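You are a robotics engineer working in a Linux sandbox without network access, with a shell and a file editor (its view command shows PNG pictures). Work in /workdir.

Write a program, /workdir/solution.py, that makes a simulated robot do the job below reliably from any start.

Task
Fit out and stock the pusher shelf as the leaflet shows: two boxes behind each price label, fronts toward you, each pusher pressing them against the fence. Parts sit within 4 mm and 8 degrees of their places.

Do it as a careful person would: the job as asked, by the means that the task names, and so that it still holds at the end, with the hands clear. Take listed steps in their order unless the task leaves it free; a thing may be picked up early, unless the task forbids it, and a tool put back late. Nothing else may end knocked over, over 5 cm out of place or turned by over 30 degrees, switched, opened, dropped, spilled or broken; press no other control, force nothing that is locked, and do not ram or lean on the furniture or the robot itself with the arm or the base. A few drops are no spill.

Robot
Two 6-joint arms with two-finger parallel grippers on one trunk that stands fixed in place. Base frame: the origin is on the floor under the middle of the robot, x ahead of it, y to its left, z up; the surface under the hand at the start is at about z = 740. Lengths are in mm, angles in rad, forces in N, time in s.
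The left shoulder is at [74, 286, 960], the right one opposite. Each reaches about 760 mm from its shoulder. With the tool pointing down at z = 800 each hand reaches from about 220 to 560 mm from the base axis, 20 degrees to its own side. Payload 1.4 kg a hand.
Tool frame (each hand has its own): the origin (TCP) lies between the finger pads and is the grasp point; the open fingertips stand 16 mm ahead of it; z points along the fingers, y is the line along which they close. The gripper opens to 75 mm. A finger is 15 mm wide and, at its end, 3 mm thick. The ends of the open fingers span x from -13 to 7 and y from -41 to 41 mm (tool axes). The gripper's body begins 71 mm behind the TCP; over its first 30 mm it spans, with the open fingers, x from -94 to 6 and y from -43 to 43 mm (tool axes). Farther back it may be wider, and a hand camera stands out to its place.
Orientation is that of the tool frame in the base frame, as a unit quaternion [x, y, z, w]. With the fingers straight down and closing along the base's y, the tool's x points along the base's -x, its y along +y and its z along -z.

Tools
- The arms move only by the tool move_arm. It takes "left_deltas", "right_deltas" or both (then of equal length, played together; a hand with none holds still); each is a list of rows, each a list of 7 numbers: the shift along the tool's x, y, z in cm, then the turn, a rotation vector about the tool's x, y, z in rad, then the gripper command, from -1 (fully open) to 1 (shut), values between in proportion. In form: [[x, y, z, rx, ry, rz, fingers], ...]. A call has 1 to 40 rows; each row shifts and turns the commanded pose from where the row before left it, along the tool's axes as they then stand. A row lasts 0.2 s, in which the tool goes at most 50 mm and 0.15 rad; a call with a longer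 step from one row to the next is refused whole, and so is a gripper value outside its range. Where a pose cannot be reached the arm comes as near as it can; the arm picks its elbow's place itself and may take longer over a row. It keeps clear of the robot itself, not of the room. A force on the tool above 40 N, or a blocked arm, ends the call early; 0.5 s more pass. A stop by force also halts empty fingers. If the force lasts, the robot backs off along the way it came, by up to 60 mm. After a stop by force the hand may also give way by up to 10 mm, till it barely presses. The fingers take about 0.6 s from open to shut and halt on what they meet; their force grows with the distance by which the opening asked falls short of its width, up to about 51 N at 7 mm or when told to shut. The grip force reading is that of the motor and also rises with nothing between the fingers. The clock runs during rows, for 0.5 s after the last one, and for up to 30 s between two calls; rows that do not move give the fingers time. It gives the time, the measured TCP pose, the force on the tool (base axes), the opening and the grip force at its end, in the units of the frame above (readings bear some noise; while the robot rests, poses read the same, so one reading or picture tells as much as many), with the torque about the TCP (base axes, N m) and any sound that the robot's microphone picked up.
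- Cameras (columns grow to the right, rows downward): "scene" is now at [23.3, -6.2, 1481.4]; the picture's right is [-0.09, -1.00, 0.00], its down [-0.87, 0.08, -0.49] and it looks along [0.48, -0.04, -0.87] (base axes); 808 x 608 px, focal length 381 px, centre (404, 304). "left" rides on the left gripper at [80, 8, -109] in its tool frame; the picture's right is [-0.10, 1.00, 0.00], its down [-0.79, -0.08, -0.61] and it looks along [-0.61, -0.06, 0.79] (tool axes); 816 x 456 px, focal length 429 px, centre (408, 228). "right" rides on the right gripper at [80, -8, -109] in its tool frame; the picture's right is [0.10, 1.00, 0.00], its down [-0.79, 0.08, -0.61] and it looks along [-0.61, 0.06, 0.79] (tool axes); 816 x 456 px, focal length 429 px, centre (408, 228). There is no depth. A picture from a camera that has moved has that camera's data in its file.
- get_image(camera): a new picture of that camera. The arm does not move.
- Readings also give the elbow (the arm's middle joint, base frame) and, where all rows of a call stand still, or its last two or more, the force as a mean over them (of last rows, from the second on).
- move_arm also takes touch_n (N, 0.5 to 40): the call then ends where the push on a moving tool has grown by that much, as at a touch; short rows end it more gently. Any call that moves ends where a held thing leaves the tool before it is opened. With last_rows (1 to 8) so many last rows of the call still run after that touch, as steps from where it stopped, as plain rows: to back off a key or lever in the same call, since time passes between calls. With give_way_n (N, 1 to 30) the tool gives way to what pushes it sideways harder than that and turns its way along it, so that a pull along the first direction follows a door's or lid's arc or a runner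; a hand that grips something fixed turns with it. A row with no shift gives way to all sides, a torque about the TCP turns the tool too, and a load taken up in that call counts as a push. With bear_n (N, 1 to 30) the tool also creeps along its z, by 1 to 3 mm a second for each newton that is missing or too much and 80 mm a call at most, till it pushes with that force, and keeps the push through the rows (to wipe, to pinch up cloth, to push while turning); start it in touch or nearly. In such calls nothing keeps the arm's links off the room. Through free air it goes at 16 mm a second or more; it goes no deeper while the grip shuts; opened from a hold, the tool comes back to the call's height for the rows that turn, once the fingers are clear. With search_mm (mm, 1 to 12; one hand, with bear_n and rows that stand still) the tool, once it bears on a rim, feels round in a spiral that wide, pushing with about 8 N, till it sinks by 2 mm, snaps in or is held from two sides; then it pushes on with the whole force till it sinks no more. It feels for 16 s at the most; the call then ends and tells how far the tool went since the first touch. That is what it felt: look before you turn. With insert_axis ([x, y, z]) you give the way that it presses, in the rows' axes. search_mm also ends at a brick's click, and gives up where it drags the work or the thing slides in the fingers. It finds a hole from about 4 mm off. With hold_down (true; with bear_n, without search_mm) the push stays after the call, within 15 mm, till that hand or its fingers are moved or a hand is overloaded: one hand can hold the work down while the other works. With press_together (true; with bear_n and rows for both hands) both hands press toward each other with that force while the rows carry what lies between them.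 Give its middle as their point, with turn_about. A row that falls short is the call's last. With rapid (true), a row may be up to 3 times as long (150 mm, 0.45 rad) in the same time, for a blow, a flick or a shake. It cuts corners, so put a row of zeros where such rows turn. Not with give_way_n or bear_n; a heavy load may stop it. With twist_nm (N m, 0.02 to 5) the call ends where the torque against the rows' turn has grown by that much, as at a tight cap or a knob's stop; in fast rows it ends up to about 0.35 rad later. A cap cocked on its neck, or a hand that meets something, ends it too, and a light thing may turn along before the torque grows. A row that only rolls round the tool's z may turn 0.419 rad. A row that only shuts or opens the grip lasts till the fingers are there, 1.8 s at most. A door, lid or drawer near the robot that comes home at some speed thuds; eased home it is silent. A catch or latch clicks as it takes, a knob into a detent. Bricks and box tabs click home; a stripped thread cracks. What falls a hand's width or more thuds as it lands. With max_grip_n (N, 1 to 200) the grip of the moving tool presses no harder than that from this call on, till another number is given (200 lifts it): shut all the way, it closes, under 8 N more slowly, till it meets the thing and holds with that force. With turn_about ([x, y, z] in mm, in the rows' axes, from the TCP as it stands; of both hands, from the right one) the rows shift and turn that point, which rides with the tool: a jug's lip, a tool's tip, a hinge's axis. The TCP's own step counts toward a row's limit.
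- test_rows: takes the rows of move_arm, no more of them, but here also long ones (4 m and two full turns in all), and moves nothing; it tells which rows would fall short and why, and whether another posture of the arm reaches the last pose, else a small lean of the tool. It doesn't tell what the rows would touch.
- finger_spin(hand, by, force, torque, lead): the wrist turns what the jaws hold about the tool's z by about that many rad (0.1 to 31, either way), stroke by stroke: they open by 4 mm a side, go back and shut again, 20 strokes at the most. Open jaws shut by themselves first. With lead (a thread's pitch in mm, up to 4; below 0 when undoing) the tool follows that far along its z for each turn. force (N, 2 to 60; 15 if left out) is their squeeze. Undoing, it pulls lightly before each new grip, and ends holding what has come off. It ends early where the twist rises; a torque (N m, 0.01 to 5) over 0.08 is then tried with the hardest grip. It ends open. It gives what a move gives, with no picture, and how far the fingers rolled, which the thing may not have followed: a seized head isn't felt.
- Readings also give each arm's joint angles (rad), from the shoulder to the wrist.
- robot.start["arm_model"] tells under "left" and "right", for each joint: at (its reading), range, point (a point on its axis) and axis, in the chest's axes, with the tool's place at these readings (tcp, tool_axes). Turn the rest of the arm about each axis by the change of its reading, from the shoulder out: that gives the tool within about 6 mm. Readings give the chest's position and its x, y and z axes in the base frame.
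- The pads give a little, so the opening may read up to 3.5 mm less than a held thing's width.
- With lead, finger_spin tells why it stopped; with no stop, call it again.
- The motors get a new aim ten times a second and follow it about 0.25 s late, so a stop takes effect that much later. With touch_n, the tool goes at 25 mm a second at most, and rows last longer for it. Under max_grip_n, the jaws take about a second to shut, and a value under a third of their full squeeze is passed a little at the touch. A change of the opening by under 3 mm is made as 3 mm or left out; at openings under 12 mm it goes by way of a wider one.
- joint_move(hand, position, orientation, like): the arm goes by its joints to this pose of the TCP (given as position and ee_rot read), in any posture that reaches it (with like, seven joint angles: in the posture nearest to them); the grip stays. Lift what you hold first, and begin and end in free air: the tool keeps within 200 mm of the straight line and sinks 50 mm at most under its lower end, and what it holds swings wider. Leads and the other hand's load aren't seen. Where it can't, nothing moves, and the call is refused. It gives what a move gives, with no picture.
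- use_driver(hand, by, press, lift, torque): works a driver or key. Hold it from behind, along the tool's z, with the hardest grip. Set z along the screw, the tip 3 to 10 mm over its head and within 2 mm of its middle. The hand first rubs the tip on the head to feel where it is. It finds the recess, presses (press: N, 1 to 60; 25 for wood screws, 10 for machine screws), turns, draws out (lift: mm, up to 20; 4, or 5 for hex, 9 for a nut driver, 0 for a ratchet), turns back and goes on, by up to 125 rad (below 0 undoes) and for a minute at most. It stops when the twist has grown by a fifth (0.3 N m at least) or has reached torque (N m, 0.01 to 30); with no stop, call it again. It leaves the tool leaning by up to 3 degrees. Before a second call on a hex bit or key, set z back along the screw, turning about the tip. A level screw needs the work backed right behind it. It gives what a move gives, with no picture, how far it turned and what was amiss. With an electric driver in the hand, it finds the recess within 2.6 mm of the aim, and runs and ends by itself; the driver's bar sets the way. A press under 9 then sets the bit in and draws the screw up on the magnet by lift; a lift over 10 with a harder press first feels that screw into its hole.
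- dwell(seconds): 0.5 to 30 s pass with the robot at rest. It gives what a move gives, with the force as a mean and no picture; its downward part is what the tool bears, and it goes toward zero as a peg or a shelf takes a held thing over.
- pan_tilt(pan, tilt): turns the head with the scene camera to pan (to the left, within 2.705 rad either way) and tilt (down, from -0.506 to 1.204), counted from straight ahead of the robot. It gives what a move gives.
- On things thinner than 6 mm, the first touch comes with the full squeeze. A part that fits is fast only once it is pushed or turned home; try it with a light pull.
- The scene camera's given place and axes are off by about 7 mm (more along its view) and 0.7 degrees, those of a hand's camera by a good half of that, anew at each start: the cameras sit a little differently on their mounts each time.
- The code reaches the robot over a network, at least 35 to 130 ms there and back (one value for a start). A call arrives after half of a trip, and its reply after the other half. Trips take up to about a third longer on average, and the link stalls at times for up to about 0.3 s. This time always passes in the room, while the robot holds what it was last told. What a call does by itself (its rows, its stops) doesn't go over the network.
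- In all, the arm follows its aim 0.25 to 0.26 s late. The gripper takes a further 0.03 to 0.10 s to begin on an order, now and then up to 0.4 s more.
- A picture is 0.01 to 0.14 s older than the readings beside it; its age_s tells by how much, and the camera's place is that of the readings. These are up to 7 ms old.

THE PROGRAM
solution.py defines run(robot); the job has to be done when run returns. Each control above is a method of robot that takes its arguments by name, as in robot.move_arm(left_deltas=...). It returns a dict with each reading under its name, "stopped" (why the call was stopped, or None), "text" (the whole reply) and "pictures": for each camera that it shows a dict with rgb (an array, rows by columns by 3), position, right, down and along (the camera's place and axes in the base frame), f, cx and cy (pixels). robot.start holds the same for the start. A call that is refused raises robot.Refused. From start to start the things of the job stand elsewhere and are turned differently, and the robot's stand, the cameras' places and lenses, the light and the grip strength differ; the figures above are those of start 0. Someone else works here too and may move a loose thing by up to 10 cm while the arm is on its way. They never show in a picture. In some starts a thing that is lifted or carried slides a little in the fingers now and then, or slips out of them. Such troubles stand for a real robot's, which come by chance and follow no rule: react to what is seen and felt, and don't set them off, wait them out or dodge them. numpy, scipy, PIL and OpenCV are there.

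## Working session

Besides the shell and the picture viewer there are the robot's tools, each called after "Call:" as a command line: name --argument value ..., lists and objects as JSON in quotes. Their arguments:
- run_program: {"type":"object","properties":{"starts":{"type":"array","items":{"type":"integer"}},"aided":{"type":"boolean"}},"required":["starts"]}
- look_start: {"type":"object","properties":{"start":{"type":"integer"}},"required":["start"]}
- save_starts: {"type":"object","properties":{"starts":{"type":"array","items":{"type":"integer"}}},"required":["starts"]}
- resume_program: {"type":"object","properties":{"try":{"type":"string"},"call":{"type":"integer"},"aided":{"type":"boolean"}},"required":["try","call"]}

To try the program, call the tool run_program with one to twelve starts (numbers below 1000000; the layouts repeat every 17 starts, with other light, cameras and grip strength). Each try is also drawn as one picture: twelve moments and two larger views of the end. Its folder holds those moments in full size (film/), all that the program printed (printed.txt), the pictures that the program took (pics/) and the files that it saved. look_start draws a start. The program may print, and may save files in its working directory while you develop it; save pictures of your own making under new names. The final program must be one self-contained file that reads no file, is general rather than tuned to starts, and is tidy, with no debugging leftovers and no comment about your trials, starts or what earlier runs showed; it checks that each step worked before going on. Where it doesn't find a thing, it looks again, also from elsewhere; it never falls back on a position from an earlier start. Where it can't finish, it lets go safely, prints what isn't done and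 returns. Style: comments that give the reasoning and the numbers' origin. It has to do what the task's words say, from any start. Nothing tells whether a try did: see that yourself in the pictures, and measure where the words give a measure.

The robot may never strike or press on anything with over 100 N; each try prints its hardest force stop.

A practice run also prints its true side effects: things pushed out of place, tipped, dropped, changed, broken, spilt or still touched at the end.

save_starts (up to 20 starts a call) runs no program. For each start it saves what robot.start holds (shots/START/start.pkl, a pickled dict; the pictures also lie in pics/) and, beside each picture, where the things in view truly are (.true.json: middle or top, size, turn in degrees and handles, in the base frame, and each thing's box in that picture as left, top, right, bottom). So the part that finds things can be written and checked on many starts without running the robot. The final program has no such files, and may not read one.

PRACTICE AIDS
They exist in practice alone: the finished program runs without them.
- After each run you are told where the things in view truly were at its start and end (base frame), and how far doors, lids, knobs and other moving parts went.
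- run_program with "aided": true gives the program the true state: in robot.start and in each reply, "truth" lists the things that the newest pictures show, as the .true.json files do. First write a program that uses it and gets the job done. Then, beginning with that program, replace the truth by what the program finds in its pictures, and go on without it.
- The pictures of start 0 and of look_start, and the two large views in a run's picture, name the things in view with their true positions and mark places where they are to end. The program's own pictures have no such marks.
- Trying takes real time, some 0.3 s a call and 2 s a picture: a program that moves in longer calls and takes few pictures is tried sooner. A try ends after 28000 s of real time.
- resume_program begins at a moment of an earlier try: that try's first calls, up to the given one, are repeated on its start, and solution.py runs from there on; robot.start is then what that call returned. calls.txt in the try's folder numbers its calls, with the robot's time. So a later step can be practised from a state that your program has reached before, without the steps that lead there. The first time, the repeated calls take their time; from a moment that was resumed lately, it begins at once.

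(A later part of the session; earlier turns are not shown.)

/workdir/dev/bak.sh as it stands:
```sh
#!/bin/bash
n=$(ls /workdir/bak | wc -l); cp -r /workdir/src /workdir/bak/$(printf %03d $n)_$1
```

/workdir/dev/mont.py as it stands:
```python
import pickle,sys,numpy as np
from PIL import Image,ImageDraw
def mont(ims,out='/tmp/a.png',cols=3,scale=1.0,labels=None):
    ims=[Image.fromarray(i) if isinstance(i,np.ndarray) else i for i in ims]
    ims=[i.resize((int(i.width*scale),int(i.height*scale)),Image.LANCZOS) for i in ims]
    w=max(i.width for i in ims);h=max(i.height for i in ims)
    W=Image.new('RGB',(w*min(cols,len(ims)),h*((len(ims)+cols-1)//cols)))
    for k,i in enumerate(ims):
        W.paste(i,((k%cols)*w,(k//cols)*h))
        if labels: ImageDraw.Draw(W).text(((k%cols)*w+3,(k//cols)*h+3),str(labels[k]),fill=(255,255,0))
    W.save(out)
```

```bash
cd /workdir; cat src/g_job.py
```

```text
# ------------------------------------------------------------------ handling

PARK = np.array([-0.85, -0.2, 1.8, 1.2, np.pi / 2, 0])      # out of the head camera's view of the table

# How things go in: the height of the rim above their seat, 1 if their ends go inside the rim and
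# -1 if over it, and the pitch (degrees) that keeps one end above the rim while the other enters.
SEATS = {"divider": (12, 1, 5.5), "fence": (12, 1, 2.8), "strip": (17, -1, 2.8),
         "rose": (54, 1, 7), "tea": (54, 1, 7), "plaster": (54, 1, 10)}
MASS = {"divider": 0.06, "fence": 0.1, "strip": 0.06, "rose": 0.1, "tea": 0.1, "plaster": 0.05}
SQUEEZE = {"rose": 30, "tea": 30, "plaster": 22}            # N; a plaster box caves in at about 37


class Worker:
    """The two arms at work in the world. One moves at a time; the other is parked."""

    def __init__(self, robot):
        self.robot, self.world = robot, None
        self.arms = [Arm(robot, name) for name in SIDE]

    # ---- getting about

    def travel(self, arm, q):
        points = hand_points(round(arm.opening))
        if arm.held:
            points = np.vstack([points, put(arm.grip, own_points(arm.held.kind))])
        way = route(arm, q, points, Relief(self.world.solids(without=arm.held)))
        check(way, "no clear way for the hand")
        # The last leg is a move of its own, so that it starts from where the arm has really got to.
        for part in filter(None, (way[:-1], way[-1:])):
            stopped = arm.swing(*part)
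            check(not stopped, stopped)

    def park(self, arms):
        for arm in arms:
            if np.abs(arm.q - PARK).max() > 0.15:
                self.travel(arm, PARK)

    def go(self, arm, T):
        self.park(other for other in self.arms if other is not arm)
        self.travel(arm, arm.joints_for(T))

    def glide(self, arm, *poses, step=15):
        stopped = arm.move(*poses, step=step)
        check(not stopped, stopped)

    # ---- looking with the hand

    def sight(self, arm, wanted=None):
        """Take a hand picture and learn from it. Returns each thing's match and number of points."""
        world, view = self.world, arm.look()
        used = [t for t in world.things if t is not arm.held and t is not world.leaflet]
        if np.sqrt(np.diag(view.C))[3:].max() > DEG:
            aim_camera(view, used, world.things, 75, np.arange(-9, 10, 3))
        before = {t: t.T for t in used}
        if wanted:
            locate(view, wanted, world.things, 9, 4)
        view.found = world.refine(view, used, before)
        match, counts = np.array(list(view.found.values())).T
        if counts.sum() > 80 and match @ counts / counts.sum() > 0.33:
            arm.learn(view)
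        if arm.held:
            arm.check_grip(view)
        return view

    def lookouts(self, arm, target, distances):
        """Tool poses, well above everything and within the table's width (there are walls beyond),
        from which the hand's camera sees the target."""
        T = looks_at(arm, target, distances)
        T = T[self.world.within(T[:, :3, 3], -400, 400, 560)]
        return T[Relief(self.world.solids()).gap(T, hand_points(75)[::3], WIDE) > 60]

    def side_views(self, arm, thing):
        """Hand pictures of a thing, one after another, from about 35 degrees beside it."""
        T = self.lookouts(arm, put(thing.T, thing.shape.high * [0, 0, 0.5]), (260, 330))
        eyes = put(inv(thing.T), (T @ arm.mount)[:, :3, 3])
        costs = np.abs(np.abs(eyes[:, 1]) / np.linalg.norm(eyes, axis=1) - 0.6) + np.abs(eyes[:, 0]) / 1000
        costs += np.linalg.norm(arm.joints_for(T) - arm.q, axis=1) / 20
        for _ in range(min(len(T), 3)):
            k = costs.argmin()
            costs += np.linalg.norm(eyes - eyes[k], axis=1) < 120
            self.go(arm, T[k])
            yield self.sight(arm, None if thing.home else thing)

    def find_front(self, thing):
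        for view in self.side_views(self.arms[int(thing.T[1, 3] < 0)], thing):
            self.world.check_front(view, thing)
            if thing.front_known:
                return
        raise Trouble(f"the front of the {thing.kind} can't be told")

    def seated(self, arm, thing, seat):
        """Whether a part that has just been let go sits in its seat."""
        for view in self.side_views(arm, thing):
            thing.T = seat
            if verdict := seating(view, thing, self.world.things, SEATS[thing.kind][0]):
                return verdict > 0
        raise Trouble(f"the {thing.kind} is not to be seen in its seat")

    def calibrate(self, arm):
        """Look at the shelf from five postures, each as unlike the earlier ones as can be."""
        T = self.lookouts(arm, put(self.world.shelf.T, np.array([40, 60 * arm.side, 20])), (280, 340))
        q = arm.joints_for(T)
        novelty, seen = -np.linalg.norm(q - np.median(q, 0), axis=1), []
        for k in range(5):
            seen.append(novelty.argmax())
            novelty = np.linalg.norm(q[:, None] - q[seen], axis=2).min(1)
            self.go(arm, T[seen[-1]])
            if k == 0:
                arm.find_fingers()
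            self.sight(arm)

    # ---- taking and leaving

    def take(self, arm, thing, grip, opening):
        arm.open_to(opening)
        for k, rise in enumerate((2 * RISE, RISE)):
            above, lean = hover(arm, thing.T @ grip.take, rise)
            if np.isfinite(lean):
                self.go(arm, above)
                view = self.sight(arm, thing)
                check(view.found[thing][0] > 0.3, f"the {thing.kind} is not where it was")
                check(not self.world.check_front(view, thing), f"the {thing.kind} faces the other way")
        T = thing.T @ grip.take
        arm.settle(hover(arm, T, RISE)[0], 2, 1, 2)
        self.glide(arm, T)
        arm.settle(T)
        check(arm.miss(T)[0] < 5, "the fingers met something")
        arm.open_to(0, max_grip_n=SQUEEZE.get(thing.kind, 200))
        arm.play(arm.still(2))
        check(-3.5 < arm.opening - grip.width < 2.5 + grip.span - grip.width, "the fingers missed")
        # The pads centre the thing and turn it flat; in their own plane it stays where it was.
        short = twist(untwist(inv(T) @ arm.T) * [1, 0, 1, 0, 1, 0])
        arm.held, arm.release, arm.gripped = thing, grip.release, arm.opening
        arm.first_grip = arm.grip = inv(grip.T @ short)
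        arm.bias = pose() if grip.slant else arm.seen_slide(arm.look())
        note("   bias", tw(arm.bias), "opening", arm.opening)
        arm.load = MASS[thing.kind]
        self.glide(arm, hover(arm, arm.T, RISE)[0])
        arm.first_grip = arm.grip = inv(grip.held_at(arm.opening) @ short)

    def let_go(self, arm):
        arm.relax()
        arm.held, arm.load = None, 0.0
        arm.open_to(arm.release)
        self.glide(arm, hover(arm, arm.T, RISE)[0], step=10)

    def bring(self, arm, stop):
        """Carry the held thing to above a stop, and see there how it sits in the fingers."""
        for _ in range(3):
            grip = arm.grip
            self.go(arm, hover(arm, shift(stop.beyond) @ stop.T @ inv(grip), stop.rise)[0])
            self.sight(arm)
            if arm.grip is grip:
                break

    def set_down(self, arm, stop):
        self.bring(arm, stop)
        thing, T = arm.held, stop.T @ inv(arm.grip)
        self.glide(arm, shift(z=6) @ T)
        arm.settle(shift(z=6) @ T, 1.5, 0.5, 2)
        self.glide(arm, shift(z=-6) @ T, step=4)
        thing.T = standing(*thing.T[:2, 3], yaw_of(thing.T))
        self.let_go(arm)

    def insert(self, arm, stop):
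        """Put the held thing in as a person would: one end first, pecking about until it drops
        below the rim; then along to the seat's end, which lines up the other end; then level."""
        self.bring(arm, stop)
        thing, hand, goal = arm.held, inv(arm.grip), stop.T
        rim, inward, pitch = SEATS[thing.kind]
        boxed = thing.kind in LANES

        def at(end, along, aside, up, pitch=pitch, yaw=0):
            tip = end * thing.shape.high[0]
            return (shift(z=up) @ goal @ shift(tip + along * end * inward, aside)
                    @ turn(2, yaw * 1.5 * DEG) @ turn(1, end * pitch * DEG) @ shift(-tip) @ hand)

        def ends():
            """Where the leading and the trailing end are: along, aside and up from their seats."""
            tips = np.outer([end, -end], [thing.shape.high[0], 0, 0])
            off = put(thing.T, tips) - put(goal, tips)
            return np.c_[(off @ goal[:3, :2]) * [end * inward, 1], off[:, 2]]

        # The end on the camera's side is nearest to the wrist's axes and wanders least.
        end = max((-1, 1), key=lambda e: min(arm.room(at(e, -5, 0, rim + 4)), 0.12) + 0.01 * e * hand[0, 0])
        note("   room", arm.room(at(end, -5, 0, rim + 4)), arm.room(at(end, 0, 0, 0, 0)))
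        pecks = [(-5, 0), (-9, 0)] if boxed else [(-5, a) for a in (0, 1.3, -1.3, 2.6, -2.6, 3.9, -3.9)]
        strays = [0]                            # by how much the joints' friction bends the way down
        for along, aside in pecks:
            aside -= np.mean(strays)
            self.glide(arm, at(end, along, aside, rim + 4), step=12)
            arm.settle(at(end, along, aside, rim + 4), 0.6, 0.2, 2)
            self.glide(arm, at(end, along, aside, rim - 15), step=5)
            note("peck", along, aside, ends().ravel())
            if ends()[0, 2] < rim - 5.5:
                break
            strays.append(ends()[0, 1] - aside)
            arm.relax()
        else:
            raise Trouble(f"the {thing.kind} did not find its way in")
        arm.relax()
        if boxed:
            # A lane is 5 mm wider than its box, and its dividers lean if pushed: go down its middle.
            self.glide(arm, at(end, 1, 0, rim - 12), at(end, 0, 0, rim - 18, 0), step=3)
            note("levelled", ends().ravel())
            self.glide(arm, at(end, 0, 0, 10, 0), step=8)
            arm.settle(at(end, 0, 0, 7, 0), 1, 0.5, 2)
            along, aside = 0, 0
            self.glide(arm, at(end, along, aside, -4, 0), step=4)
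        else:
            _, aside, up = ends()[0]
            self.glide(arm, at(end, 10, aside, up + 2), step=4)
            note("slid", ends().ravel())
            check(ends()[0, 0] < 6, f"the {thing.kind} did not meet the end of its seat")
            along = ends()[0, 0] + 3
            self.glide(arm, at(end, along, aside, -2, 0), step=2)
        note("down", ends().ravel())
        # If the other end has caught on the rim, work it in: along, to and fro sideways, and down.
        for _ in range(2):
            if ends()[:, 2].max() > 3.5:
                self.glide(arm, *(at(end, along, aside, -3, 0, yaw) for yaw in (1, -1, 0)), step=2)
                note("pushed", ends().ravel())
        check(ends()[:, 2].max() < 5, f"the {thing.kind} did not go all the way down")

    def plan(self, things, goals):
        """The cheapest first carry toward a goal for any of these things: its planner, hand, grip and stop."""
        world, plans = self.world, []
        for thing in things:
            if not thing.front_known:
                self.find_front(thing)
            planner = Planner(self.arms, thing, world.solids(without=thing), world.ground)
            if leg := planner.first_leg(goals, min([plan[0] for plan in plans], default=np.inf)):
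                plans.append((leg[0], planner, *leg[1:]))
        check(plans, "none is within reach")
        return min(plans, key=lambda plan: plan[0])[1:]

    def carry(self, kind, goals, home):
        """Bring a loose thing of this kind to one of the goals, or at least a stage nearer."""
        things = [t for t in self.world.parts if t.kind == kind and not t.home]
        check(things, f"no {kind} in sight")
        for _ in range(3):
            planner, arm, grip, stop = self.plan(things, goals)
            thing = planner.thing
            note("leg", arm.name, kind, show(thing.T), show(grip.T), grip.slant, "goal" if stop in goals else "relay", show(stop.T))
            if not thing.home:
                arm.source = thing.T
            self.take(arm, thing, grip, planner.opening(arm, grip)[0])
            thing.home = None
            if stop not in goals:
                return self.set_down(arm, stop)
            self.insert(arm, stop)
            self.let_go(arm)
            thing.home = home
            if kind in LANES:
                middle = put(thing.T, thing.shape.low * [0, 1, 0]) + thing.shape.high[1] * self.world.shelf.T[:3, 0]
                thing.T = standing(*middle[:2], yaw_of(stop.T), TABLE + DECK)
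                note("placed", self.sight(arm, thing).found[thing], tw(inv(stop.T) @ thing.T))
                return
            thing.T = stop.T
            if self.seated(arm, thing, stop.T):
                return
            things = [thing]

    def shove(self, lane, distance, overrun):
        """Move a pusher by this distance with shut fingers."""
        world, pusher = self.world, self.world.pushers[lane]
        plan = Planner(self.arms, pusher, world.solids(without=pusher), world.ground).shove(distance, overrun)
        check(plan, "the pusher is out of reach")
        arm, start, mark = plan
        along = world.shelf.T[:3, 0] * np.sign(distance)
        arm.open_to(0)
        self.go(arm, hover(arm, start, 35)[0])
        self.sight(arm)
        self.glide(arm, start)
        arm.settle(start, 1.5, 1, 2)
        for _ in range(4):
            self.glide(arm, mark, step=12)
            note("shove", arm.name, tw(inv(pose(mark[:3, 3])) @ pose(arm.T[:3, 3]))[:3], arm.force)
            if (mark - arm.T)[:3, 3] @ along < 2:
                break
        if distance > 0:
            arm.relax()
        pusher.T = world.pusher_at(lane, PUSHER_LOCK if distance > 0 else stocked_travel(lane))
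        self.glide(arm, pose(-12 * along) @ arm.T, hover(arm, pose(-12 * along) @ arm.T, 35)[0])


def stocked_travel(lane):
    """How far back two boxes that stand against the fence hold their pusher."""
    return FENCE_FACE + 4 * SHAPES[lane].high[1] - SHAPES["pusher"].low[0] - PUSHER_X


# ------------------------------------------------------------------ the job

class Job(Worker):

    def filled(self, home):
        return any(t.home == home for t in self.world.parts)

    def stock(self, lane, home):
        world = self.world
        backs = [put(inv(world.shelf.T) @ t.T, t.shape.corners)[:, 0].max() for t in world.boxes_in(lane)]
        self.carry(lane, lane_goals(world.shelf, lane, max(backs, default=FENCE_FACE)), home)

    def steps_left(self):
        """The leaflet's steps that are not done yet, in order: their names, and what does them."""
        world, steps = self.world, {}
        seats = [(f"divider {k + 1}", "divider", y) for k, y in enumerate(POCKET_YS)]
        for name, kind, y in seats + [("fence", "fence", 0), ("price strip", "strip", 0)]:
            if not self.filled(name):
                steps[name] = functools.partial(self.carry, kind, seat_goals(world.shelf, kind, y), name)
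        rows = [(f"{row} {lane} box", lane) for row in ("front", "back") for lane in ("plaster", "rose", "tea")]
        rows = [(name, lane) for name, lane in rows if not self.filled(name)]
        for lane in LANES:
            rest = PUSHER_LOCK - world.travel(lane)
            if rest > 6 and any(lane == row[1] for row in rows):
                steps[f"lock the {lane} pusher"] = functools.partial(self.shove, lane, rest + 2, 4)
        for name, lane in rows:
            steps[name] = functools.partial(self.stock, lane, name)
        for lane in LANES:
            if world.travel(lane) > stocked_travel(lane) + 4 or any(lane == row[1] for row in rows):
                steps[f"release the {lane} pusher"] = functools.partial(self.shove, lane, -10, -25)
        return steps

    def survey(self):
        self.park(self.arms)
        view = View(self.robot.get_image(camera="scene")["pictures"]["scene"])
        view.hidden = view.cover(STAND[:1] + [s for arm in self.arms for s in arm.solids()], 3)
        finder = Finder(view)
        self.world = self.world or World(finder)
        self.world.survey(finder)
        return view

    def work(self):
        for arm in self.arms:
            arm.swing(PARK)
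        self.robot.pan_tilt(pan=0, tilt=1.0)
        self.survey()
        for arm in self.arms:
            self.calibrate(arm)
        tries = collections.Counter()
        while True:
            self.survey()
            steps = self.steps_left()
            if not steps:
                return
            name = next(iter(steps))
            tries[name] += 1
            check(tries[name] <= 7, f"too many tries at: {name}")
            note("STEP", name)
            try:
                steps[name]()
            except Trouble as trouble:
                print(f"{name}: {trouble}")
                self.recover()

    def recover(self):
        for arm in self.arms:
            if arm.held and arm.opening < 0.3 * arm.gripped:
                note("DROPPED", arm.opening)
                arm.held, arm.load = None, 0.0
            if arm.held:
                arm.relax()
                arm.move(hover(arm, arm.T, RISE)[0])
                self.set_down(arm, Stop(arm.source))
            if np.abs(arm.q - PARK).max() > 0.15:
                arm.open_to(max(arm.opening + 10, 20))
                arm.move(hover(arm, arm.T, RISE)[0])


def run(robot):
    job = Job(robot)
    try:
        job.work()
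    except Trouble as trouble:
        print(f"Stopped ({trouble}). Not done: {', '.join(job.steps_left())}.")
```

```bash
cd /workdir; cat dev/log.py dev/dbg.py dev/data.py dev/build.sh dev/plan.py dev/findtest.py dev/pics.sh dev/layouts.py
```

```text
# ---- logging for practice runs
LOG = open("log.txt", "w", buffering=1)
def note(*a):
    if a[0] == "   found" and a[2] > 0.47: return
    print(f"[{SPY.calls} {SPY.clock:.0f}]", *[np.round(x, 2) if isinstance(x, (float, np.ndarray)) else x for x in a], file=LOG)

class Spy:
    """Counts calls and keeps the last truth."""
    def __init__(s, robot):
        s.robot, s.start, s.Refused = robot, robot.start, robot.Refused
        s.calls, s.clock, s.truth, s.frame = 0, 0, robot.start.get("truth"), None
    def __getattr__(s, name):
        def call(**k):
            r = getattr(s.robot, name)(**k)
            s.calls += 1; s.clock = r.get("clock", s.clock)
            if name == "get_image": s.truth = r.get("truth")
            said = [l for l in r["text"].split("\n") if l and not l.startswith(("left_", "right_", "chest", "head", "clock", "left joints", "right joints"))]
            if name != "get_image" and (said or r["stopped"]): note("   SAID", r["stopped"], said)
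            return r
        return call

def true_of(thing, beyond=0):
    c = [t for t in SPY.truth or [] if KINDS.get(t["name"]) == thing.kind]
    if not c: return None
    T = SPY.frame @ thing.T
    mid = put(T, (thing.shape.low + thing.shape.high) / 2)
    t = min(c, key=lambda t: np.linalg.norm(np.array(t["centre"]) - mid))
    yaw = t["yaw"] + (90 if thing.kind == "divider" else 0) - yaw_of(T) / DEG
    yaw = (yaw + 180) % 360 - 180 if thing.kind in PRINTED and thing.front_known else (yaw + 90) % 180 - 90
    tilt = np.degrees(np.arccos(min(1, T[2, 2]))); d = (np.array(t['centre']) - mid) @ T[:3, :3]
    if max(np.abs(d).max(), abs(yaw)) < beyond: return None
    return f"true-est {d.round(1)} dyaw {yaw:.1f} tilt {t['tilt']} (est {tilt:.0f})"

def keep(view, world, flip):
    Image.fromarray(overlay(view, world.things, k=1, flip=flip)).save(f"o{SPY.calls:04d}.jpg", quality=88)

_sight = Worker.sight
def sight(self, arm, wanted=None):
    x0 = arm.T
    view = _sight(self, arm, wanted)
    t = wanted or arm.held
    note("  look", arm.name[0], " ".join(f"{k.kind[:2]}{m:.2f}/{c}" for k, (m, c) in view.found.items() if c > 15), "corr", tw(inv(x0) @ arm.T), true_of(t) if t else "", f"w={arm.opening}")
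    keep(view, self.world, True)
    return view
Worker.sight = sight

_survey = Job.survey
def survey(self):
    view = _survey(self)
    w = self.world
    if SPY.truth:
        if SPY.frame is None:
            # rigid map from my world frame to the true one, from the parts
            A = np.array([t.T[:2, 3] for t in w.parts]); tr = true_things(SPY.truth)
            B = np.array([min((u for u in tr if u.kind == t.kind), key=lambda u: np.linalg.norm(u.T[:2, 3] - t.T[:2, 3])).T[:2, 3] for t in w.parts])
            a, b = A - A.mean(0), B - B.mean(0); yaw = np.arctan2((a[:, 0] * b[:, 1] - a[:, 1] * b[:, 0]).sum(), (a * b).sum())
            S = shift(*B.mean(0)) @ turn(2, yaw) @ shift(*-A.mean(0)) @ w.shelf.T
            S = standing(round((S[0, 3] - 6) / 50) * 50 + 6, round(S[1, 3] / 50) * 50, 0)
            SPY.frame = S @ inv(w.shelf.T); note("shelf", show(w.shelf.T), show(S))
        for t in SPY.truth:
            if t.get("tilt", 0) > 3 and t["name"] != "leaflet": note("TILTED", t)
        for t in w.parts:
            s = true_of(t, 4)
            if s: note("  OFF", t.kind, t.home, s)
    note("survey: pushers", [round(w.travel(k), 1) for k in LANES], "missing", w.missing())
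    keep(view, w, False)
    return view
Job.survey = survey

_run = run
def run(robot):
    global SPY
    SPY = Spy(robot); t0 = time.time()
    try:
        _run(SPY)
    finally:
        print("real", round(time.time() - t0), "cpu", round(time.process_time()), "calls", SPY.calls)

_work_note = note
def dump(job, name):
    w = job.world
    d = dict(arms=[{k: v for k, v in a.__dict__.items() if k not in ("robot", "held")} for a in job.arms],
             shelf=w.shelf.T, leaflet=w.leaflet.T, pushers={k: p.T for k, p in w.pushers.items()}, ground=w.ground,
             parts=[(t.kind, t.T, t.home, t.front_known) for t in w.parts], frame=SPY.frame)
    pickle.dump(d, open(name, "wb"))
_survey2 = Job.survey
def survey2(self):
    view = _survey2(self)
    dump(self, f"s{SPY.calls:04d}.pkl")
    return view
Job.survey = survey2


# ================================================================== development aids
import pickle, time
from PIL import Image
np.set_printoptions(precision=2, suppress=True, linewidth=200)
KINDS = {"shelf divider": "divider", "front fence": "fence", "price strip": "strip", "rose soap box": "rose",
         "tea soap box": "tea", "plaster box": "plaster"}

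def overlay(view, used, things=None, k=2, flip=False, hidden=False):
    rgb = view.rgb.copy()
    if hidden:
        rgb[view.hidden] //= 2
    im = cv2.resize(rgb, None, fx=k, fy=k, interpolation=cv2.INTER_CUBIC)
    for t in used:
        uv = view.edges(t, things or used, 4)[2]
        for u, v in uv:
            cv2.circle(im, (int(round(((u + .5) * k - .5) * 16)), int(round(((v + .5) * k - .5) * 16))), 10, (255, 0, 0), -1, cv2.LINE_AA, 4)
    return im[::-1, ::-1].copy() if flip else im

def true_things(truth):
    out = []
    for t in truth:
        if t["name"] in KINDS:
            kind = KINDS[t["name"]]
            yaw = (t["yaw"] + (90 if kind == "divider" else 0)) * DEG
            out.append(Thing(kind, standing(*t["centre"][:2], yaw, t["foot_top_z"][0])))
    return out

def true_shelf(truth):
    for t in truth:
        for name, y in zip(("left pusher", "middle pusher", "right pusher"), (100, -26, -126)):
            if t["name"] == name:
                return standing(t["centre"][0] - t["now"], t["centre"][1] - y, 0)

def show(T):
    return np.r_[T[:3, 3], Rotation.from_matrix(T[:3, :3]).as_euler("xyz", degrees=True)].round(1)

def tw(T):
    v = untwist(T)
    return np.r_[v[:3], v[3:] / DEG].round(2)


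def true_leaflet(truth, shelf):
    for t in truth:
        if t["name"] == "leaflet":
            return Thing("leaflet", standing(*t["centre"][:2], t["yaw"] * DEG))
    return Thing("leaflet", shelf.T @ standing(315, 0, -np.pi / 2, 0))
import sys,pickle,glob,json,re
sys.path.insert(0,'/workdir/dev')
exec(open('/workdir/dev/lib.py').read()+open('/workdir/dev/dbg.py').read())
from layouts import *
from mont import mont
SH={0:(456,-50),1:(506,100),2:(406,50),3:(456,-50),4:(456,0),5:(506,50),6:(456,-100),7:(506,0),8:(406,-50),9:(406,0),10:(506,-100),11:(506,50),12:(406,0),13:(356,-50),14:(456,100),15:(406,50),16:(506,0)}
def note(*a): pass
def picture(path):
    d=json.load(open(path[:-4]+'.json')); d['rgb']=np.array(Image.open(path).convert('RGB')); return d
def sets():
    for d in sorted(glob.glob('/workdir/runs/*')):
        if int(d.split('/')[-1][:3])<12: continue
        f=sorted(glob.glob(d+'/pics/*_scene.png'))
        if len(f)>1:
            s=int(d.split('start')[1]); yield s,d,picture(f[1])
def truth_world(s):
    tr=layout(s%17); shelf=Thing('shelf',standing(*SH[s%17],0))
    return shelf,[Thing('pusher',shelf.T@shift(PUSHER_X,y)) for y in LANES.values()],true_things(tr)
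def load_world(path):
    d=pickle.load(open(path,'rb')); w=World.__new__(World)
    w.shelf,w.leaflet,w.ground=Thing('shelf',d['shelf']),Thing('leaflet',d['leaflet']),d['ground']
    w.pushers={k:Thing('pusher',T) for k,T in d['pushers'].items()}; w.parts=[]
    for kind,T,home,fk in d['parts']:
        t=Thing(kind,T); t.home,t.front_known=home,fk; w.parts.append(t)
    return w,d
def surveys(run):
    """(call, state file, picture file) of each survey of a run"""
    return [(int(s[-8:-4]),s,p) for s,p in zip(sorted(glob.glob(run+'/s0*.pkl')),sorted(glob.glob(run+'/pics/*_scene.png'))[1:])]
#!/bin/bash
# usage: build.sh [extra files]  -> solution.py ; always refreshes dev/lib.py
cd /workdir
cat src/[a-z]_*.py > dev/lib.py
if [ -n "$1" ]; then cat dev/lib.py dev/dbg.py "$@" > solution.py; else cp dev/lib.py solution.py; fi
python3 -m py_compile solution.py && rm -rf __pycache__
import sys,pickle,time
sys.path.insert(0,'/workdir/dev')
exec(open('/workdir/dev/lib.py').read()+open('/workdir/dev/dbg.py').read())
from layouts import *
def desc(g):
    return f"s{g.T[0,3]:.0f} t{np.degrees(np.arcsin(g.T[2,0]*-1)):.0f}{'W' if g.width==66 else ''}{f' sl{g.slant}' if g.slant else ''}"
for s in map(int,sys.argv[1:]):
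    tr=layout(s); r=FakeRobot(s); arms=[Arm(r,n) for n in SIDE]
    T=true_shelf(tr); shelf=Thing('shelf',T if T is not None else standing(506,0,0)); ps=[Thing('pusher',shelf.T@shift(PUSHER_X,y)) for y in LANES.values()]
    lf=true_leaflet(tr,shelf); loose=true_things(tr); done=[]
    ground=np.vstack([put(t.T,t.shape.corners)[:,:2] for t in loose+[shelf]])
    out=[]; t0=time.time()
    def bring(kind,goals,key):
        for t in sorted([t for t in loose if t.kind==kind],key=key):
            msg=kind[:2]+':'
            for leg in range(4):
                others=solids_of([shelf]+ps+done+[u for u in loose if u is not t])+STAND+solids_of([lf])
                P=Planner(arms,t,others,ground); w=P.first_leg(goals)
                if w is None:
                    msg+=f'NONE(takes {len(P.ways(grips_for(kind)))} gives {len(P.ways(grips_for(kind),goals))} at {t.T[:2,3].round()})'; break
                arm,g,stop=w; t.T=stop.T; msg+=arm.name[0].upper()+desc(g)+(f' c{stop.cost:.1f}' if stop.cost>1.5 else '')+('' if stop in goals else f'>{show(stop.T)[[0,1,5]].round().astype(int)}>')
                if stop in goals: break
            out.append(msg); t.T=goals[0].T; loose.remove(t); done.append(t); return t
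    for y in POCKET_YS: bring('divider',seat_goals(shelf,'divider',y),lambda t:-t.T[1,3])
    for k in('fence','strip'): bring(k,seat_goals(shelf,k),lambda t:0)
    def shove(p,d):
        w=Planner(arms,p,solids_of([shelf,lf]+done+loose+[u for u in ps if u is not p])+STAND,ground).shove(d); p.T=p.T@shift(d)
        out.append('pu:'+(w[0].name[0].upper()+f'{(inv(p.T@shift(-d))@w[1])[:3,3].round()} {show(w[1]@DOWN)[3:].round()}' if w else 'NONE'))
    for p in ps: shove(p,134.5)
    for row in(0,1):
        for k in('plaster','rose','tea'):
            bring(k,lane_goals(shelf,k,-17.4+row*(3+2*SHAPES[k].high[1])),lambda t:t.T[0,3])
    for p in ps: shove(p,-20)
    print(s,shelf.T[:2,3],round(time.time()-t0),' | '.join(out[:6]+out[9:15]),flush=True)
exec(open('/workdir/dev/data.py').read())
R=[]
def note(*a): R.append(a[2])
sel=list(sets())[1:]
if len(sys.argv)>1: sel=sel[int(sys.argv[1])::2]
for s,d,pic in sel:
    t0=time.time(); R.clear()
    r=FakeRobot(s%17); arms=[Arm(r,n) for n in SIDE]
    for a in arms: a.q=PARK
    v=View(pic); v.hidden=v.cover(STAND[:1]+[s for a in arms for s in a.solids()],3); f=Finder(v)
    shelf,ps,parts=truth_world(s)
    try: w=World(f); w.survey(f)
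    except Trouble as e: print(s,e); continue
    F=shelf.T@inv(w.shelf.T); out=[]; worst=0
    for t in w.parts:
        u=min([u for u in parts if u.kind==t.kind],key=lambda u:np.linalg.norm(u.T[:3,3]-t.T[:3,3])); e=show(inv(u.T)@F@t.T)
        worst=max(worst,abs(e[:2]).max())
        if abs(e[:2]).max()>3 or abs((e[5]+90)%180-90)>2.5: out.append(f'{t.kind[:2]} {e[[0,1,5]]}')
        if t.kind in PRINTED and (not t.front_known or abs(e[5])>90): out.append(f'{t.kind[:2]} '+('WRONG' if t.front_known else 'unknown'))
    extra=[round(f.search(k,w.things,lambda p:w.within(p,-260,320,640))[0],2) for k in ('divider','tea','fence')]
    print(s,round(time.time()-t0,1),'shelf',show(inv(shelf.T)@w.shelf.T)[[0,1,5]],[w.travel(k).round() for k in LANES],'min',round(min(R),2),'extra',np.array(extra),'worst',worst,w.missing(),out,flush=True)
#!/bin/bash
# pics.sh [run dir or ''] glob [cols] [scale]
d=${1:-$(ls -d /workdir/runs/* | tail -1)}
cd $d; python3 -c "
import sys,glob;sys.path.insert(0,'/workdir/dev')
from mont import mont
from PIL import Image
f=sorted(sum((glob.glob(g) for g in '$2'.split()),[]));mont([Image.open(x).convert('RGB') for x in f],cols=${3:-2},scale=${4:-1},labels=f)"
import json,pickle
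def layout(s):
    th={}
    for c in ['scene','left','right']:
        for t in json.load(open(f'/workdir/shots/{s}/pics/000_{c}.true.json'))['things']:
            th[(t['name'],tuple(t['centre']))]=t
    return list(th.values())
class FakeRobot:
    def __init__(s,n): s.start=pickle.load(open(f'/workdir/shots/{n}/start.pkl','rb'))
```

```bash
cd /workdir; dev/bak.sh r020 ; cut -c1-220 runs/020_start39/log.txt | head -90; cat runs/020_start39/printed.txt | head -30
```

```text
[4 6]    found divider 0.46
[4 6]    found divider 0.41
[4 6] shelf [509.5  44.8 740.   -0.    0.    0.8] [506.  50. 740.   0.   0.   0.]
[4 6]   OFF plaster None true-est [-4.7  2.  -0. ] dyaw 2.9 tilt 0 (est 0)
[4 6]   OFF divider None true-est [-14.5  -1.6   0. ] dyaw 1.7 tilt 0 (est 0)
[4 6] survey: pushers [np.float64(-0.0), np.float64(-0.0), np.float64(0.0)] missing []
[7 19]   look l sh0.55/1098 pu0.58/85 pu0.56/83 pu0.55/83 ro0.59/22 te0.52/96 fe0.48/256 di0.53/97 di0.56/23 di0.56/59 di0.26/55 corr [-7.23  3.25 -3.36 -0.27  0.12 -2.98]  w=75.0
[9 27]   look l sh0.38/651 pu0.37/125 pu0.38/45 st0.33/135 ro0.50/55 te0.33/33 fe0.26/154 corr [ 3.01 -0.12 -0.79 -0.43 -0.27 -0.21]  w=75.0
[11 35]   look l sh0.60/788 pu0.43/198 pu0.47/138 pu0.52/108 st0.64/93 ro0.51/30 te0.59/71 fe0.46/232 di0.46/54 di0.34/60 corr [-1.56 -0.48  1.22 -0.27 -0.55 -0.1 ]  w=75.0
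[13 41]   look l sh0.57/724 pu0.54/101 pu0.61/84 st0.66/126 ro0.54/98 ro0.63/45 te0.52/71 te0.52/66 pl0.50/34 fe0.44/169 corr [ 2.09  0.93  2.78 -0.49 -0.54  0.4 ]  w=75.0
[15 47]   look l sh0.51/1121 pu0.46/147 pu0.57/129 pu0.58/21 st0.47/63 te0.47/40 fe0.39/28 di0.58/67 di0.35/56 corr [-0.57  2.08 -0.53 -0.2  -0.09  0.13]  w=75.0
[19 57]   look r sh0.54/1129 pu0.50/104 pu0.51/109 pu0.56/100 ro0.49/104 te0.48/45 te0.44/40 pl0.64/43 fe0.46/80 di0.60/137 corr [ -5.76 -14.82   0.17  -0.32   0.5   -1.82]  w=75.0
[21 64]   look r sh0.20/827 pu0.25/104 pu0.21/135 pu0.19/172 st0.18/114 ro0.29/27 te0.38/60 te0.23/61 fe0.30/277 corr [0. 0. 0. 0. 0. 0.]  w=75.0
[23 70]   look r sh0.51/1019 pu0.44/163 pu0.51/103 fe0.53/398 di0.42/125 di0.56/16 di0.30/114 corr [-1.11 -1.52  0.36  0.25 -0.93 -0.26]  w=75.0
[25 77]   look r sh0.50/1008 pu0.24/170 pu0.45/167 ro0.45/128 te0.18/90 pl0.59/33 fe0.40/119 di0.10/96 corr [-2.47 -0.96  2.38 -0.21 -0.54 -0.28]  w=75.0
[27 83]   look r sh0.53/859 pu0.51/120 pu0.49/131 pu0.44/139 ro0.43/97 te0.60/17 te0.47/94 pl0.51/55 di0.38/255 corr [-1.03  0.15 -0.79  0.29  0.04 -0.  ]  w=75.0
[29 86]    found divider 0.41
[29 86]   OFF plaster None true-est [-5.4  0.9 -0. ] dyaw 2.3 tilt 0 (est 0)
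[29 86]   OFF divider None true-est [ 4.2 -3.2  0. ] dyaw 1.3 tilt 0 (est 0)
[29 86] survey: pushers [np.float64(-0.0), np.float64(-0.0), np.float64(0.0)] missing []
[29 86] STEP divider 1
[29 86] leg right divider [ 438.7 -260.8  740.     0.    -0.    -6.2] [  0.   0.  49. 180.   0. 180.] 0 relay [348.5 -71.3 740.    0.    0.   90. ]
[32 101]   look r sh0.56/744 pu0.45/137 di0.47/177 di0.49/159 di0.26/125 di0.54/118 corr [-0.19  0.64 -0.23 -0.11  0.07  0.09] true-est [ 0.4  0.  -0. ] dyaw -0.2 tilt 0 (est 0) w=28.5
[34 103]   look r sh0.54/666 pu0.45/114 fe0.49/97 di0.54/262 di0.49/153 di0.27/110 di0.52/116 corr [ 0.31  0.34 -0.14 -0.01  0.06 -0.05] true-est [ 0.2  0.1 -0. ] dyaw -0.3 tilt 0 (est 0) w=28.5
[42 110]    bias [0.   0.04 2.04 0.09 0.08 0.1 ] opening 2.1
[46 117]    slide [-0.05  0.15] 0.96 1.68
[46 117]   look r sh0.51/907 pu0.43/78 pu0.48/157 pu0.59/44 st0.42/59 fe0.48/232 corr [ 1.48 -1.19 -0.1  -0.    0.17  0.14] true-est [-1.9 -0.7 -0.1] dyaw -0.1 tilt 0 (est 0) w=2.1
[55 130]    found divider 0.42
[55 130]    found divider 0.37
[55 130]   OFF plaster None true-est [-3.   4.6 -0. ] dyaw -0.2 tilt 0 (est 0)
[55 130]   OFF divider None true-est [ 7.2 -1.4  0. ] dyaw 2.3 tilt 0 (est 0)
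[55 130] survey: pushers [np.float64(-0.0), np.float64(-0.0), np.float64(0.0)] missing ['divider']
[55 130] STEP divider 1
[55 130] leg right divider [ 534.5 -305.7  740.     0.    -0.    -0. ] [  0.   0.  49. 180.  10. 180.] 0 relay [348.4 -71.3 740.    0.    0.   90. ]
[58 143]   look r sh0.60/380 di0.56/185 di0.46/283 di0.25/252 corr [-0.01 -0.28 -0.24 -0.04 -0.11  0.02] true-est [ 0.7 -0.3  0. ] dyaw 0.5 tilt 0 (est 0) w=29.2
[60 144]   look r sh0.63/285 di0.55/258 di0.45/328 di0.43/341 corr [-0.05 -0.03  0.1   0.01 -0.05  0.05] true-est [ 0.6 -0.5 -0. ] dyaw 0.4 tilt 0 (est 0) w=29.2
[68 151]    bias [-2.24  0.01 -0.51  0.22  0.37  0.09] opening 2.1
[72 158]    slide [ 0.42 -0.63] -0.15 0.92
[72 158]   look r sh0.54/950 pu0.48/111 pu0.48/146 pu0.70/35 st0.43/79 ro0.43/47 te0.42/82 fe0.50/263 corr [ 0.79 -0.83 -1.29  0.03  0.15  0.03] true-est [ 0.9 -0.3  2.2] dyaw 0.0 tilt 1 (est 1) w=2.1
[81 170]    found fence 0.37
[81 170]    found divider 0.41
[81 170] TILTED {'name': 'front fence', 'centre': [420.0, -28.0, 745.0], 'size': [340.0, 12.0, 46.0], 'yaw': -90.0, 'tilt': 97, 'foot_top_z': [736.0, 753.0]}
[81 170]   OFF plaster None true-est [-5.7  4.7 -0. ] dyaw 0.6 tilt 0 (est 0)
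[81 170] survey: pushers [np.float64(-0.0), np.float64(-0.0), np.float64(0.0)] missing ['fence']
[81 170] STEP divider 1
[81 170] leg right divider [ 572.7 -189.2  740.    -0.    -0.   -13.5] [  0.   0.  49. 180.  10. 180.] 0 relay [414.4 -31.3 740.    0.    0.   90. ]
[84 184]   look r sh0.49/415 di0.49/171 di0.57/173 corr [ 0.3   0.11  0.17 -0.05  0.02 -0.04] true-est [ 0.6 -0.3  0. ] dyaw -0.1 tilt 0 (est 0) w=29.2
[86 186]   look r sh0.48/550 di0.47/141 di0.58/254 corr [ 0.88  0.43  0.12 -0.05  0.1  -0.1 ] true-est [ 1.  -0.3  0. ] dyaw -0.3 tilt 0 (est 0) w=29.2
[94 193]    bias [-1.39 -0.01  0.28  0.17  0.28  0.08] opening 2.1
[98 200]    slide [0.67 2.44] 1.54 4.97
[98 200]   look r sh0.46/982 pu0.48/135 pu0.45/187 pu0.55/79 st0.46/128 ro0.36/24 te0.42/81 di0.74/116 di0.58/219 corr [ 0.49 -0.61 -0.06  0.04  0.06  0.09] true-est [-0.2 -0.8 -1. ] dyaw -0.1 tilt 1 (est 0) w=2.1
[108 215]    found divider 0.42
[108 215]    found divider 0.3
[108 215] TILTED {'name': 'shelf divider', 'centre': [451.0, -26.0, 764.0], 'size': [16.0, 163.0, 66.0], 'yaw': 0.0, 'tilt': 72, 'foot_top_z': [746.0, 782.0]}
[108 215] TILTED {'name': 'front fence', 'centre': [420.0, -28.0, 745.0], 'size': [340.0, 12.0, 46.0], 'yaw': -90.0, 'tilt': 97, 'foot_top_z': [736.0, 753.0]}
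[108 215]   OFF plaster None true-est [-3.   4.5 -0. ] dyaw -0.3 tilt 0 (est 0)
[108 215]   OFF fence None true-est [  3.   19.3 -18. ] dyaw 0.7 tilt 97 (est 0)
[108 215]   OFF divider None true-est [ 6.1  8.  -0. ] dyaw -0.9 tilt 0 (est 0)
[108 215] survey: pushers [np.float64(-0.0), np.float64(-0.0), np.float64(0.0)] missing ['divider']
[108 215] STEP divider 1
[108 215] leg right divider [ 614.1 -415.2  740.     0.    -0.    -5.6] [  0.   0.  49. 180.  20. 180.] 0 relay [436.2   8.7 740.    0.    0.   90. ]
[111 226]   look r di0.48/154 corr [-0.26 -0.03 -0.04  0.01 -0.04  0.  ] true-est [1.8 1.3 0. ] dyaw -0.1 tilt 0 (est 0) w=29.2
[113 227]   look r di0.52/247 corr [ 0.24  0.19  0.23 -0.07  0.03  0.02] true-est [ 0.8  1.  -0. ] dyaw -0.2 tilt 0 (est 0) w=29.2
[121 235]    bias [-1.94  0.01  1.84  0.07 -0.35 -0.  ] opening 2.1
[125 242]    slide [1.5  3.08] 3.95 9.76
[125 242]   look r sh0.38/1052 pu0.51/152 pu0.40/239 st0.50/176 ro0.53/90 te0.42/118 pl0.61/55 fe0.18/331 di0.78/81 di0.09/145 corr [-0.96  0.54  0.08  0.01 -0.11 -0.13] true-est [2.1 0.3 3.8] dyaw -0.5 tilt 0 (est 4) w=
[127 243]    slide [1.33 2.47] 2.69 2.62
[127 243]   look r sh0.37/1064 pu0.50/152 pu0.39/242 st0.51/161 ro0.54/87 te0.47/114 pl0.59/51 fe0.17/351 di0.78/84 di0.12/166 corr [ 0.04  0.14  0.5  -0.03  0.03 -0.01] true-est [ 1.8 -0.1  1.7] dyaw -0.2 tilt 3 (est 1)
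[133 252]    SAID None ["right hand out of reach, approached as far as the arm can: row 1 (row 1: the arm can't take that pose from this posture; short by 0.0 mm and 0.087 rad)"]
[134 253]    SAID stopped in row 3 (right hand): the force on the tool passed its limit at 40 N (the readings are from after the stop); the commanded pose is now the measured one ['stops so far: 1, the hardest at 40 N', 
[135 254]    SAID None ['stops so far: 1, the hardest at 40 N']
[136 255]    SAID None ['stops so far: 1, the hardest at 40 N']
[137 256]    SAID None ['stops so far: 1, the hardest at 40 N']
[138 261]    SAID None ['stops so far: 1, the hardest at 40 N']
[139 261]    found rose 0.47
[139 261]    found fence 0.27
[139 261]    found divider 0.4
[139 261]    found divider 0.34
[139 261] TILTED {'name': 'shelf divider', 'centre': [459.0, -24.0, 766.0], 'size': [16.0, 163.0, 66.0], 'yaw': 0.0, 'tilt': 65, 'foot_top_z': [745.0, 787.0]}
[139 261] TILTED {'name': 'shelf divider', 'centre': [396.0, 23.0, 755.0], 'size': [16.0, 163.0, 66.0], 'yaw': 180.0, 'tilt': 113, 'foot_top_z': [734.0, 777.0]}
[139 261] TILTED {'name': 'front fence', 'centre': [420.0, -28.0, 745.0], 'size': [340.0, 12.0, 46.0], 'yaw': -90.0, 'tilt': 97, 'foot_top_z': [736.0, 753.0]}
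[139 261]   OFF plaster None true-est [-4.5  1.7 -0. ] dyaw 2.2 tilt 0 (est 0)
[139 261]   OFF divider None true-est [-71.7 -43.2  -0. ] dyaw 0.2 tilt 0 (est 0)
[139 261] survey: pushers [np.float64(-0.0), np.float64(-0.0), np.float64(0.0)] missing ['fence', 'divider']
[139 261] STEP divider 1
[139 261] leg left divider [ 410.5 -142.9  740.    -0.    -0.   -87.5] [-25.   0.  49. 180.  20. 180.] 0 goal [581.3 208.8 750.   -0.    0.    0.8]
[140 268]    SAID None ['stops so far: 1, the hardest at 40 N']
[141 273]    SAID None ['stops so far: 1, the hardest at 40 N']
[142 273]   look l sh0.41/168 pu0.65/56 di0.80/83 di0.69/129 di0.18/158 corr [ 1.04 -0.47  1.21 -0.03  0.18 -0.03] true-est [-71.7 -43.2  -0. ] dyaw 0.2 tilt 0 (est 0) w=29.2
[143 275]    SAID None ['stops so far: 1, the hardest at 40 N']
divider 1: stopped in row 3 (right hand): the force on the tool passed its limit at 40 N (the readings are from after the stop); the commanded pose is now the measured one
divider 1: the divider is not where it was
divider 1: the divider is not where it was
divider 1: the divider is not where it was
Stopped (too many tries at: divider 1). Not done: divider 1, divider 2, divider 3, divider 4, fence, price strip, lock the rose pusher, lock the tea pusher, lock the plaster pusher, front plaster box, front rose box, front tea box, back plaster box, back rose box, back tea box, release the rose pusher, release the tea pusher, release the plaster pusher.
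real 321 cpu 95 calls 160
```

```bash
cd /workdir; ls runs/020_start39 runs/020_start34 runs/020_start34/pics; cat runs/020_start34/log.txt
```

```text
runs/020_start34:
calls.txt
film
film.png
log.txt
pics
printed.txt
solution.py

runs/020_start34/pics:
000_left.json
000_left.png
000_right.json
000_right.png
000_scene.json
000_scene.png
005_scene.json
005_scene.png

runs/020_start39:
calls.txt
film
film.png
log.txt
o0004.jpg
o0007.jpg
o0009.jpg
o0011.jpg
o0013.jpg
o0015.jpg
o0019.jpg
o0021.jpg
o0023.jpg
o0025.jpg
o0027.jpg
o0029.jpg
o0032.jpg
o0034.jpg
o0046.jpg
o0055.jpg
o0058.jpg
o0060.jpg
o0072.jpg
o0081.jpg
o0084.jpg
o0086.jpg
o0098.jpg
o0108.jpg
o0111.jpg
o0113.jpg
o0125.jpg
o0127.jpg
o0139.jpg
o0142.jpg
o0146.jpg
o0149.jpg
o0153.jpg
o0156.jpg
o0160.jpg
pics
printed.txt
s0004.pkl
s0029.pkl
s0055.pkl
s0081.pkl
s0108.pkl
s0139.pkl
s0146.pkl
s0153.pkl
s0160.pkl
solution.py
```

```bash
cd /workdir; dev/pics.sh runs/020_start39 'o0029.jpg o0055.jpg o0081.jpg o0108.jpg' 2 1
```

```text
(no output)
```

View /tmp/a.png

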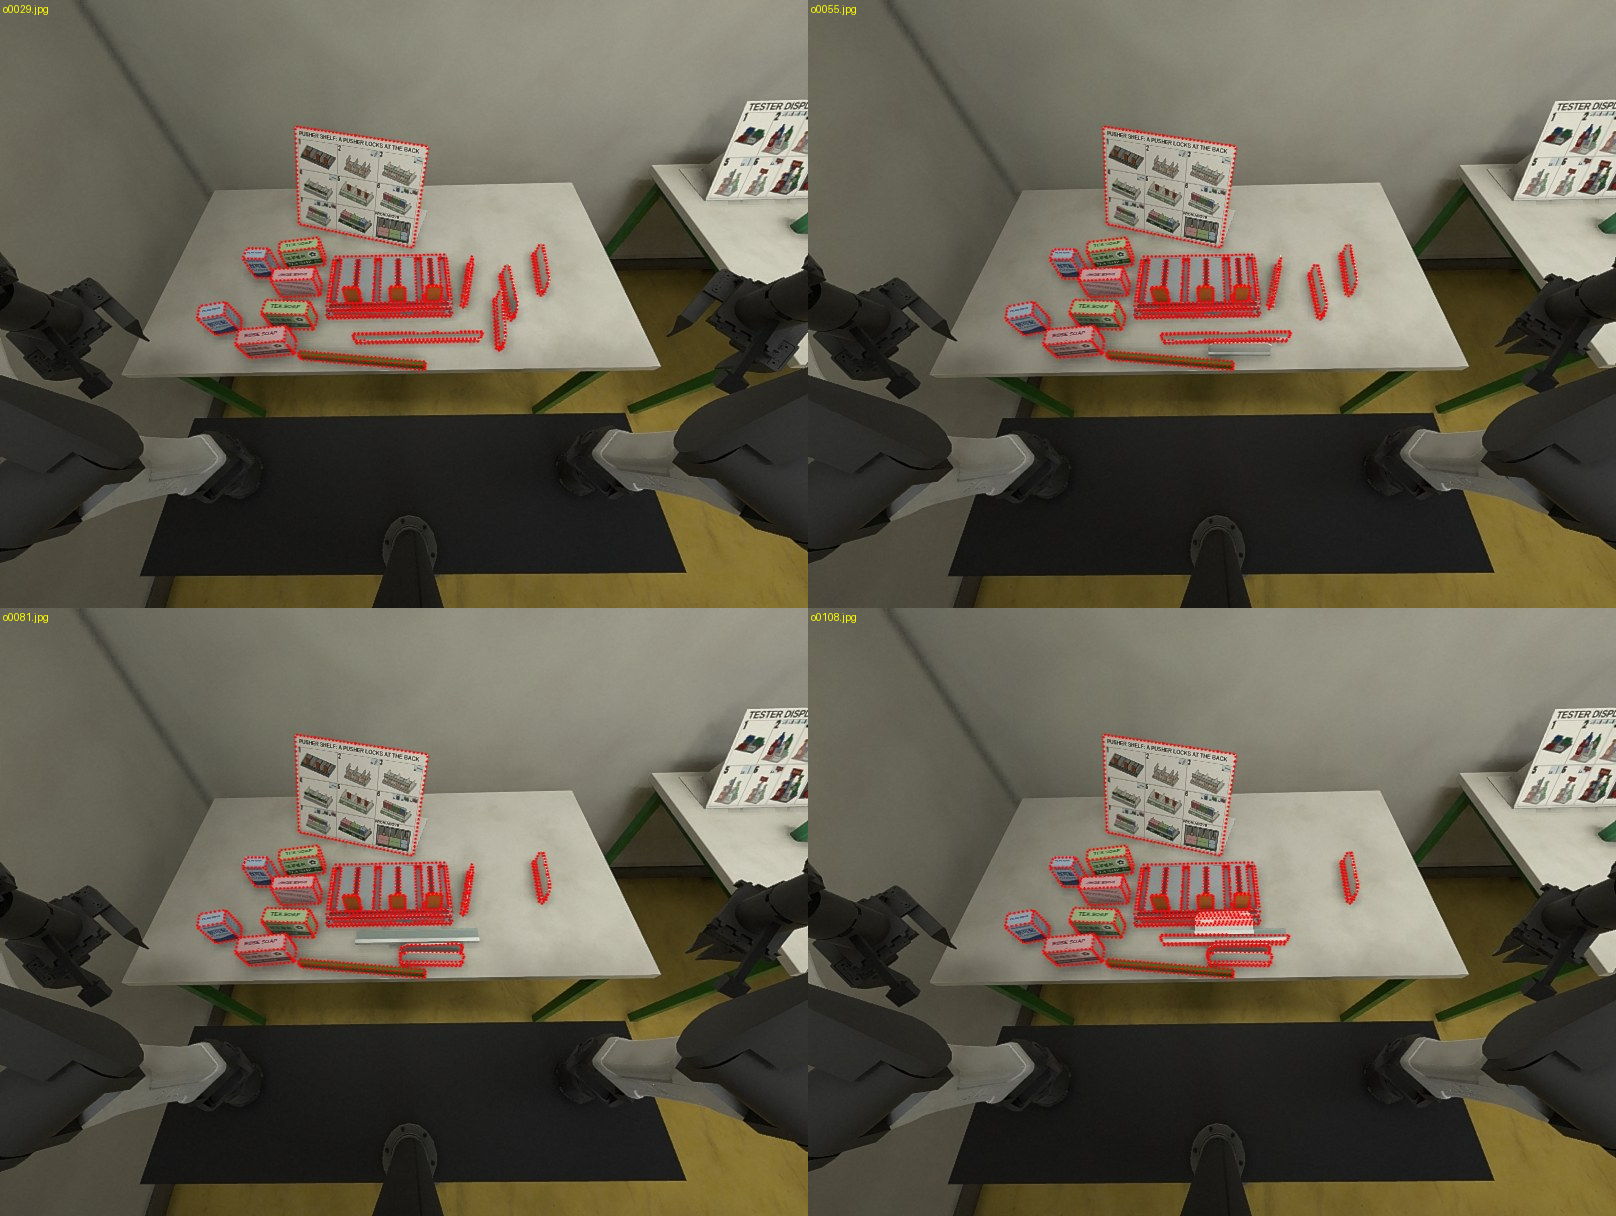

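```bash
cd /workdir; grep -v "look\|OFF plaster\|bias" runs/020_start41/log.txt | cut -c1-200 | head -40
```

```text
[4 6]    found plaster 0.45
[4 6] shelf [510.8  -6.3 740.   -0.   -0.    0.2] [506.   0. 740.   0.   0.   0.]
[4 6]   OFF rose None true-est [-0.8  4.3  0. ] dyaw -0.4 tilt 0 (est 0)
[4 6]   OFF tea None true-est [0.1 4.1 0. ] dyaw -1.2 tilt 0 (est 0)
[4 6]   OFF divider None true-est [ 5.5 -3.3  0. ] dyaw -0.6 tilt 0 (est 0)
[4 6]   OFF divider None true-est [ 5.  -7.9  0. ] dyaw 0.2 tilt 0 (est 0)
[4 6]   OFF divider None true-est [-6.   3.6  0. ] dyaw -0.4 tilt 0 (est 0)
[4 6]   OFF divider None true-est [-7.3  2.2  0. ] dyaw -0.2 tilt 0 (est 0)
[4 6] survey: pushers [np.float64(0.0), np.float64(-0.0), np.float64(0.0)] missing []
[29 89] survey: pushers [np.float64(0.0), np.float64(-0.0), np.float64(0.0)] missing []
[29 89] STEP divider 1
[29 89] leg right divider [ 478.6 -367.2  740.     0.    -0.    -1.8] [  0.   0.  49. 180.  10. 180.] 0 relay [389.7 -54.9 740.    0.    0.   90. ]
[48 125]    slide [0.86 1.66] 0.91 3.35
[55 136]    found divider 0.39
[55 136]   OFF divider None true-est [ 3.5 35.6  0. ] dyaw 2.8 tilt 0 (est 0)
[55 136] survey: pushers [np.float64(0.0), np.float64(-0.0), np.float64(0.0)] missing []
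[55 136] STEP divider 1
[55 136] leg left divider [355.5 -47.6 740.   -0.   -0.  -92.6] [  0.   0.  49. 180.  20. 180.] 0 goal [584.3 156.9 750.   -0.   -0.    0.2]
[62 161]    found divider 0.37
[62 161] survey: pushers [np.float64(0.0), np.float64(-0.0), np.float64(0.0)] missing ['divider']
[62 161] STEP divider 1
[62 161] leg right divider [ 535.6 -449.4  740.     0.    -0.  -156.1] [  0.   0.  49. 180.  10.  -0.] 0 relay [389.7 -54.9 740.    0.    0.  -90. ]
[80 193]    slide [-0.26 -2.52] 0.11 2.7
[90 208]    found divider 0.35
[90 208] survey: pushers [np.float64(0.0), np.float64(-0.0), np.float64(0.0)] missing ['divider']
[90 208] STEP divider 1
[90 208] leg left divider [371.  -51.4 740.    0.   -0.  -90.3] [  0.   0.  49. 180.  20. 180.] 0 goal [584.3 156.9 750.   -0.   -0.    0.2]
[99 232]    SAID None ['heard: thud, thud']
[108 243]    slide [ -3.01 -22.03] -2.6 25.78
[110 245]    slide [-0.07 -6.93] -0.57 18.18
[112 246]    slide [ 1.22 -1.49] -0.22 6.07
[112 246]    room 0.64 0.46
[116 251] peck -5 0.0 [-7.18 -0.71  2.7  -6.27 -1.32 19.92]
[118 253] slid [10.62 -1.06  2.58 11.34 -1.76 17.87]
[123 260]    slide [ -2.06 -17.6 ] -2.37 13.33
[125 262]    slide [-0.89 -7.87] -8.36 19.47
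[127 263]    slide [ -3.75 -20.76] -1.13 24.58
[133 271]    SAID None ['heard: thud']
[138 279]    found strip 0.33
[138 279]    found fence 0.17
```

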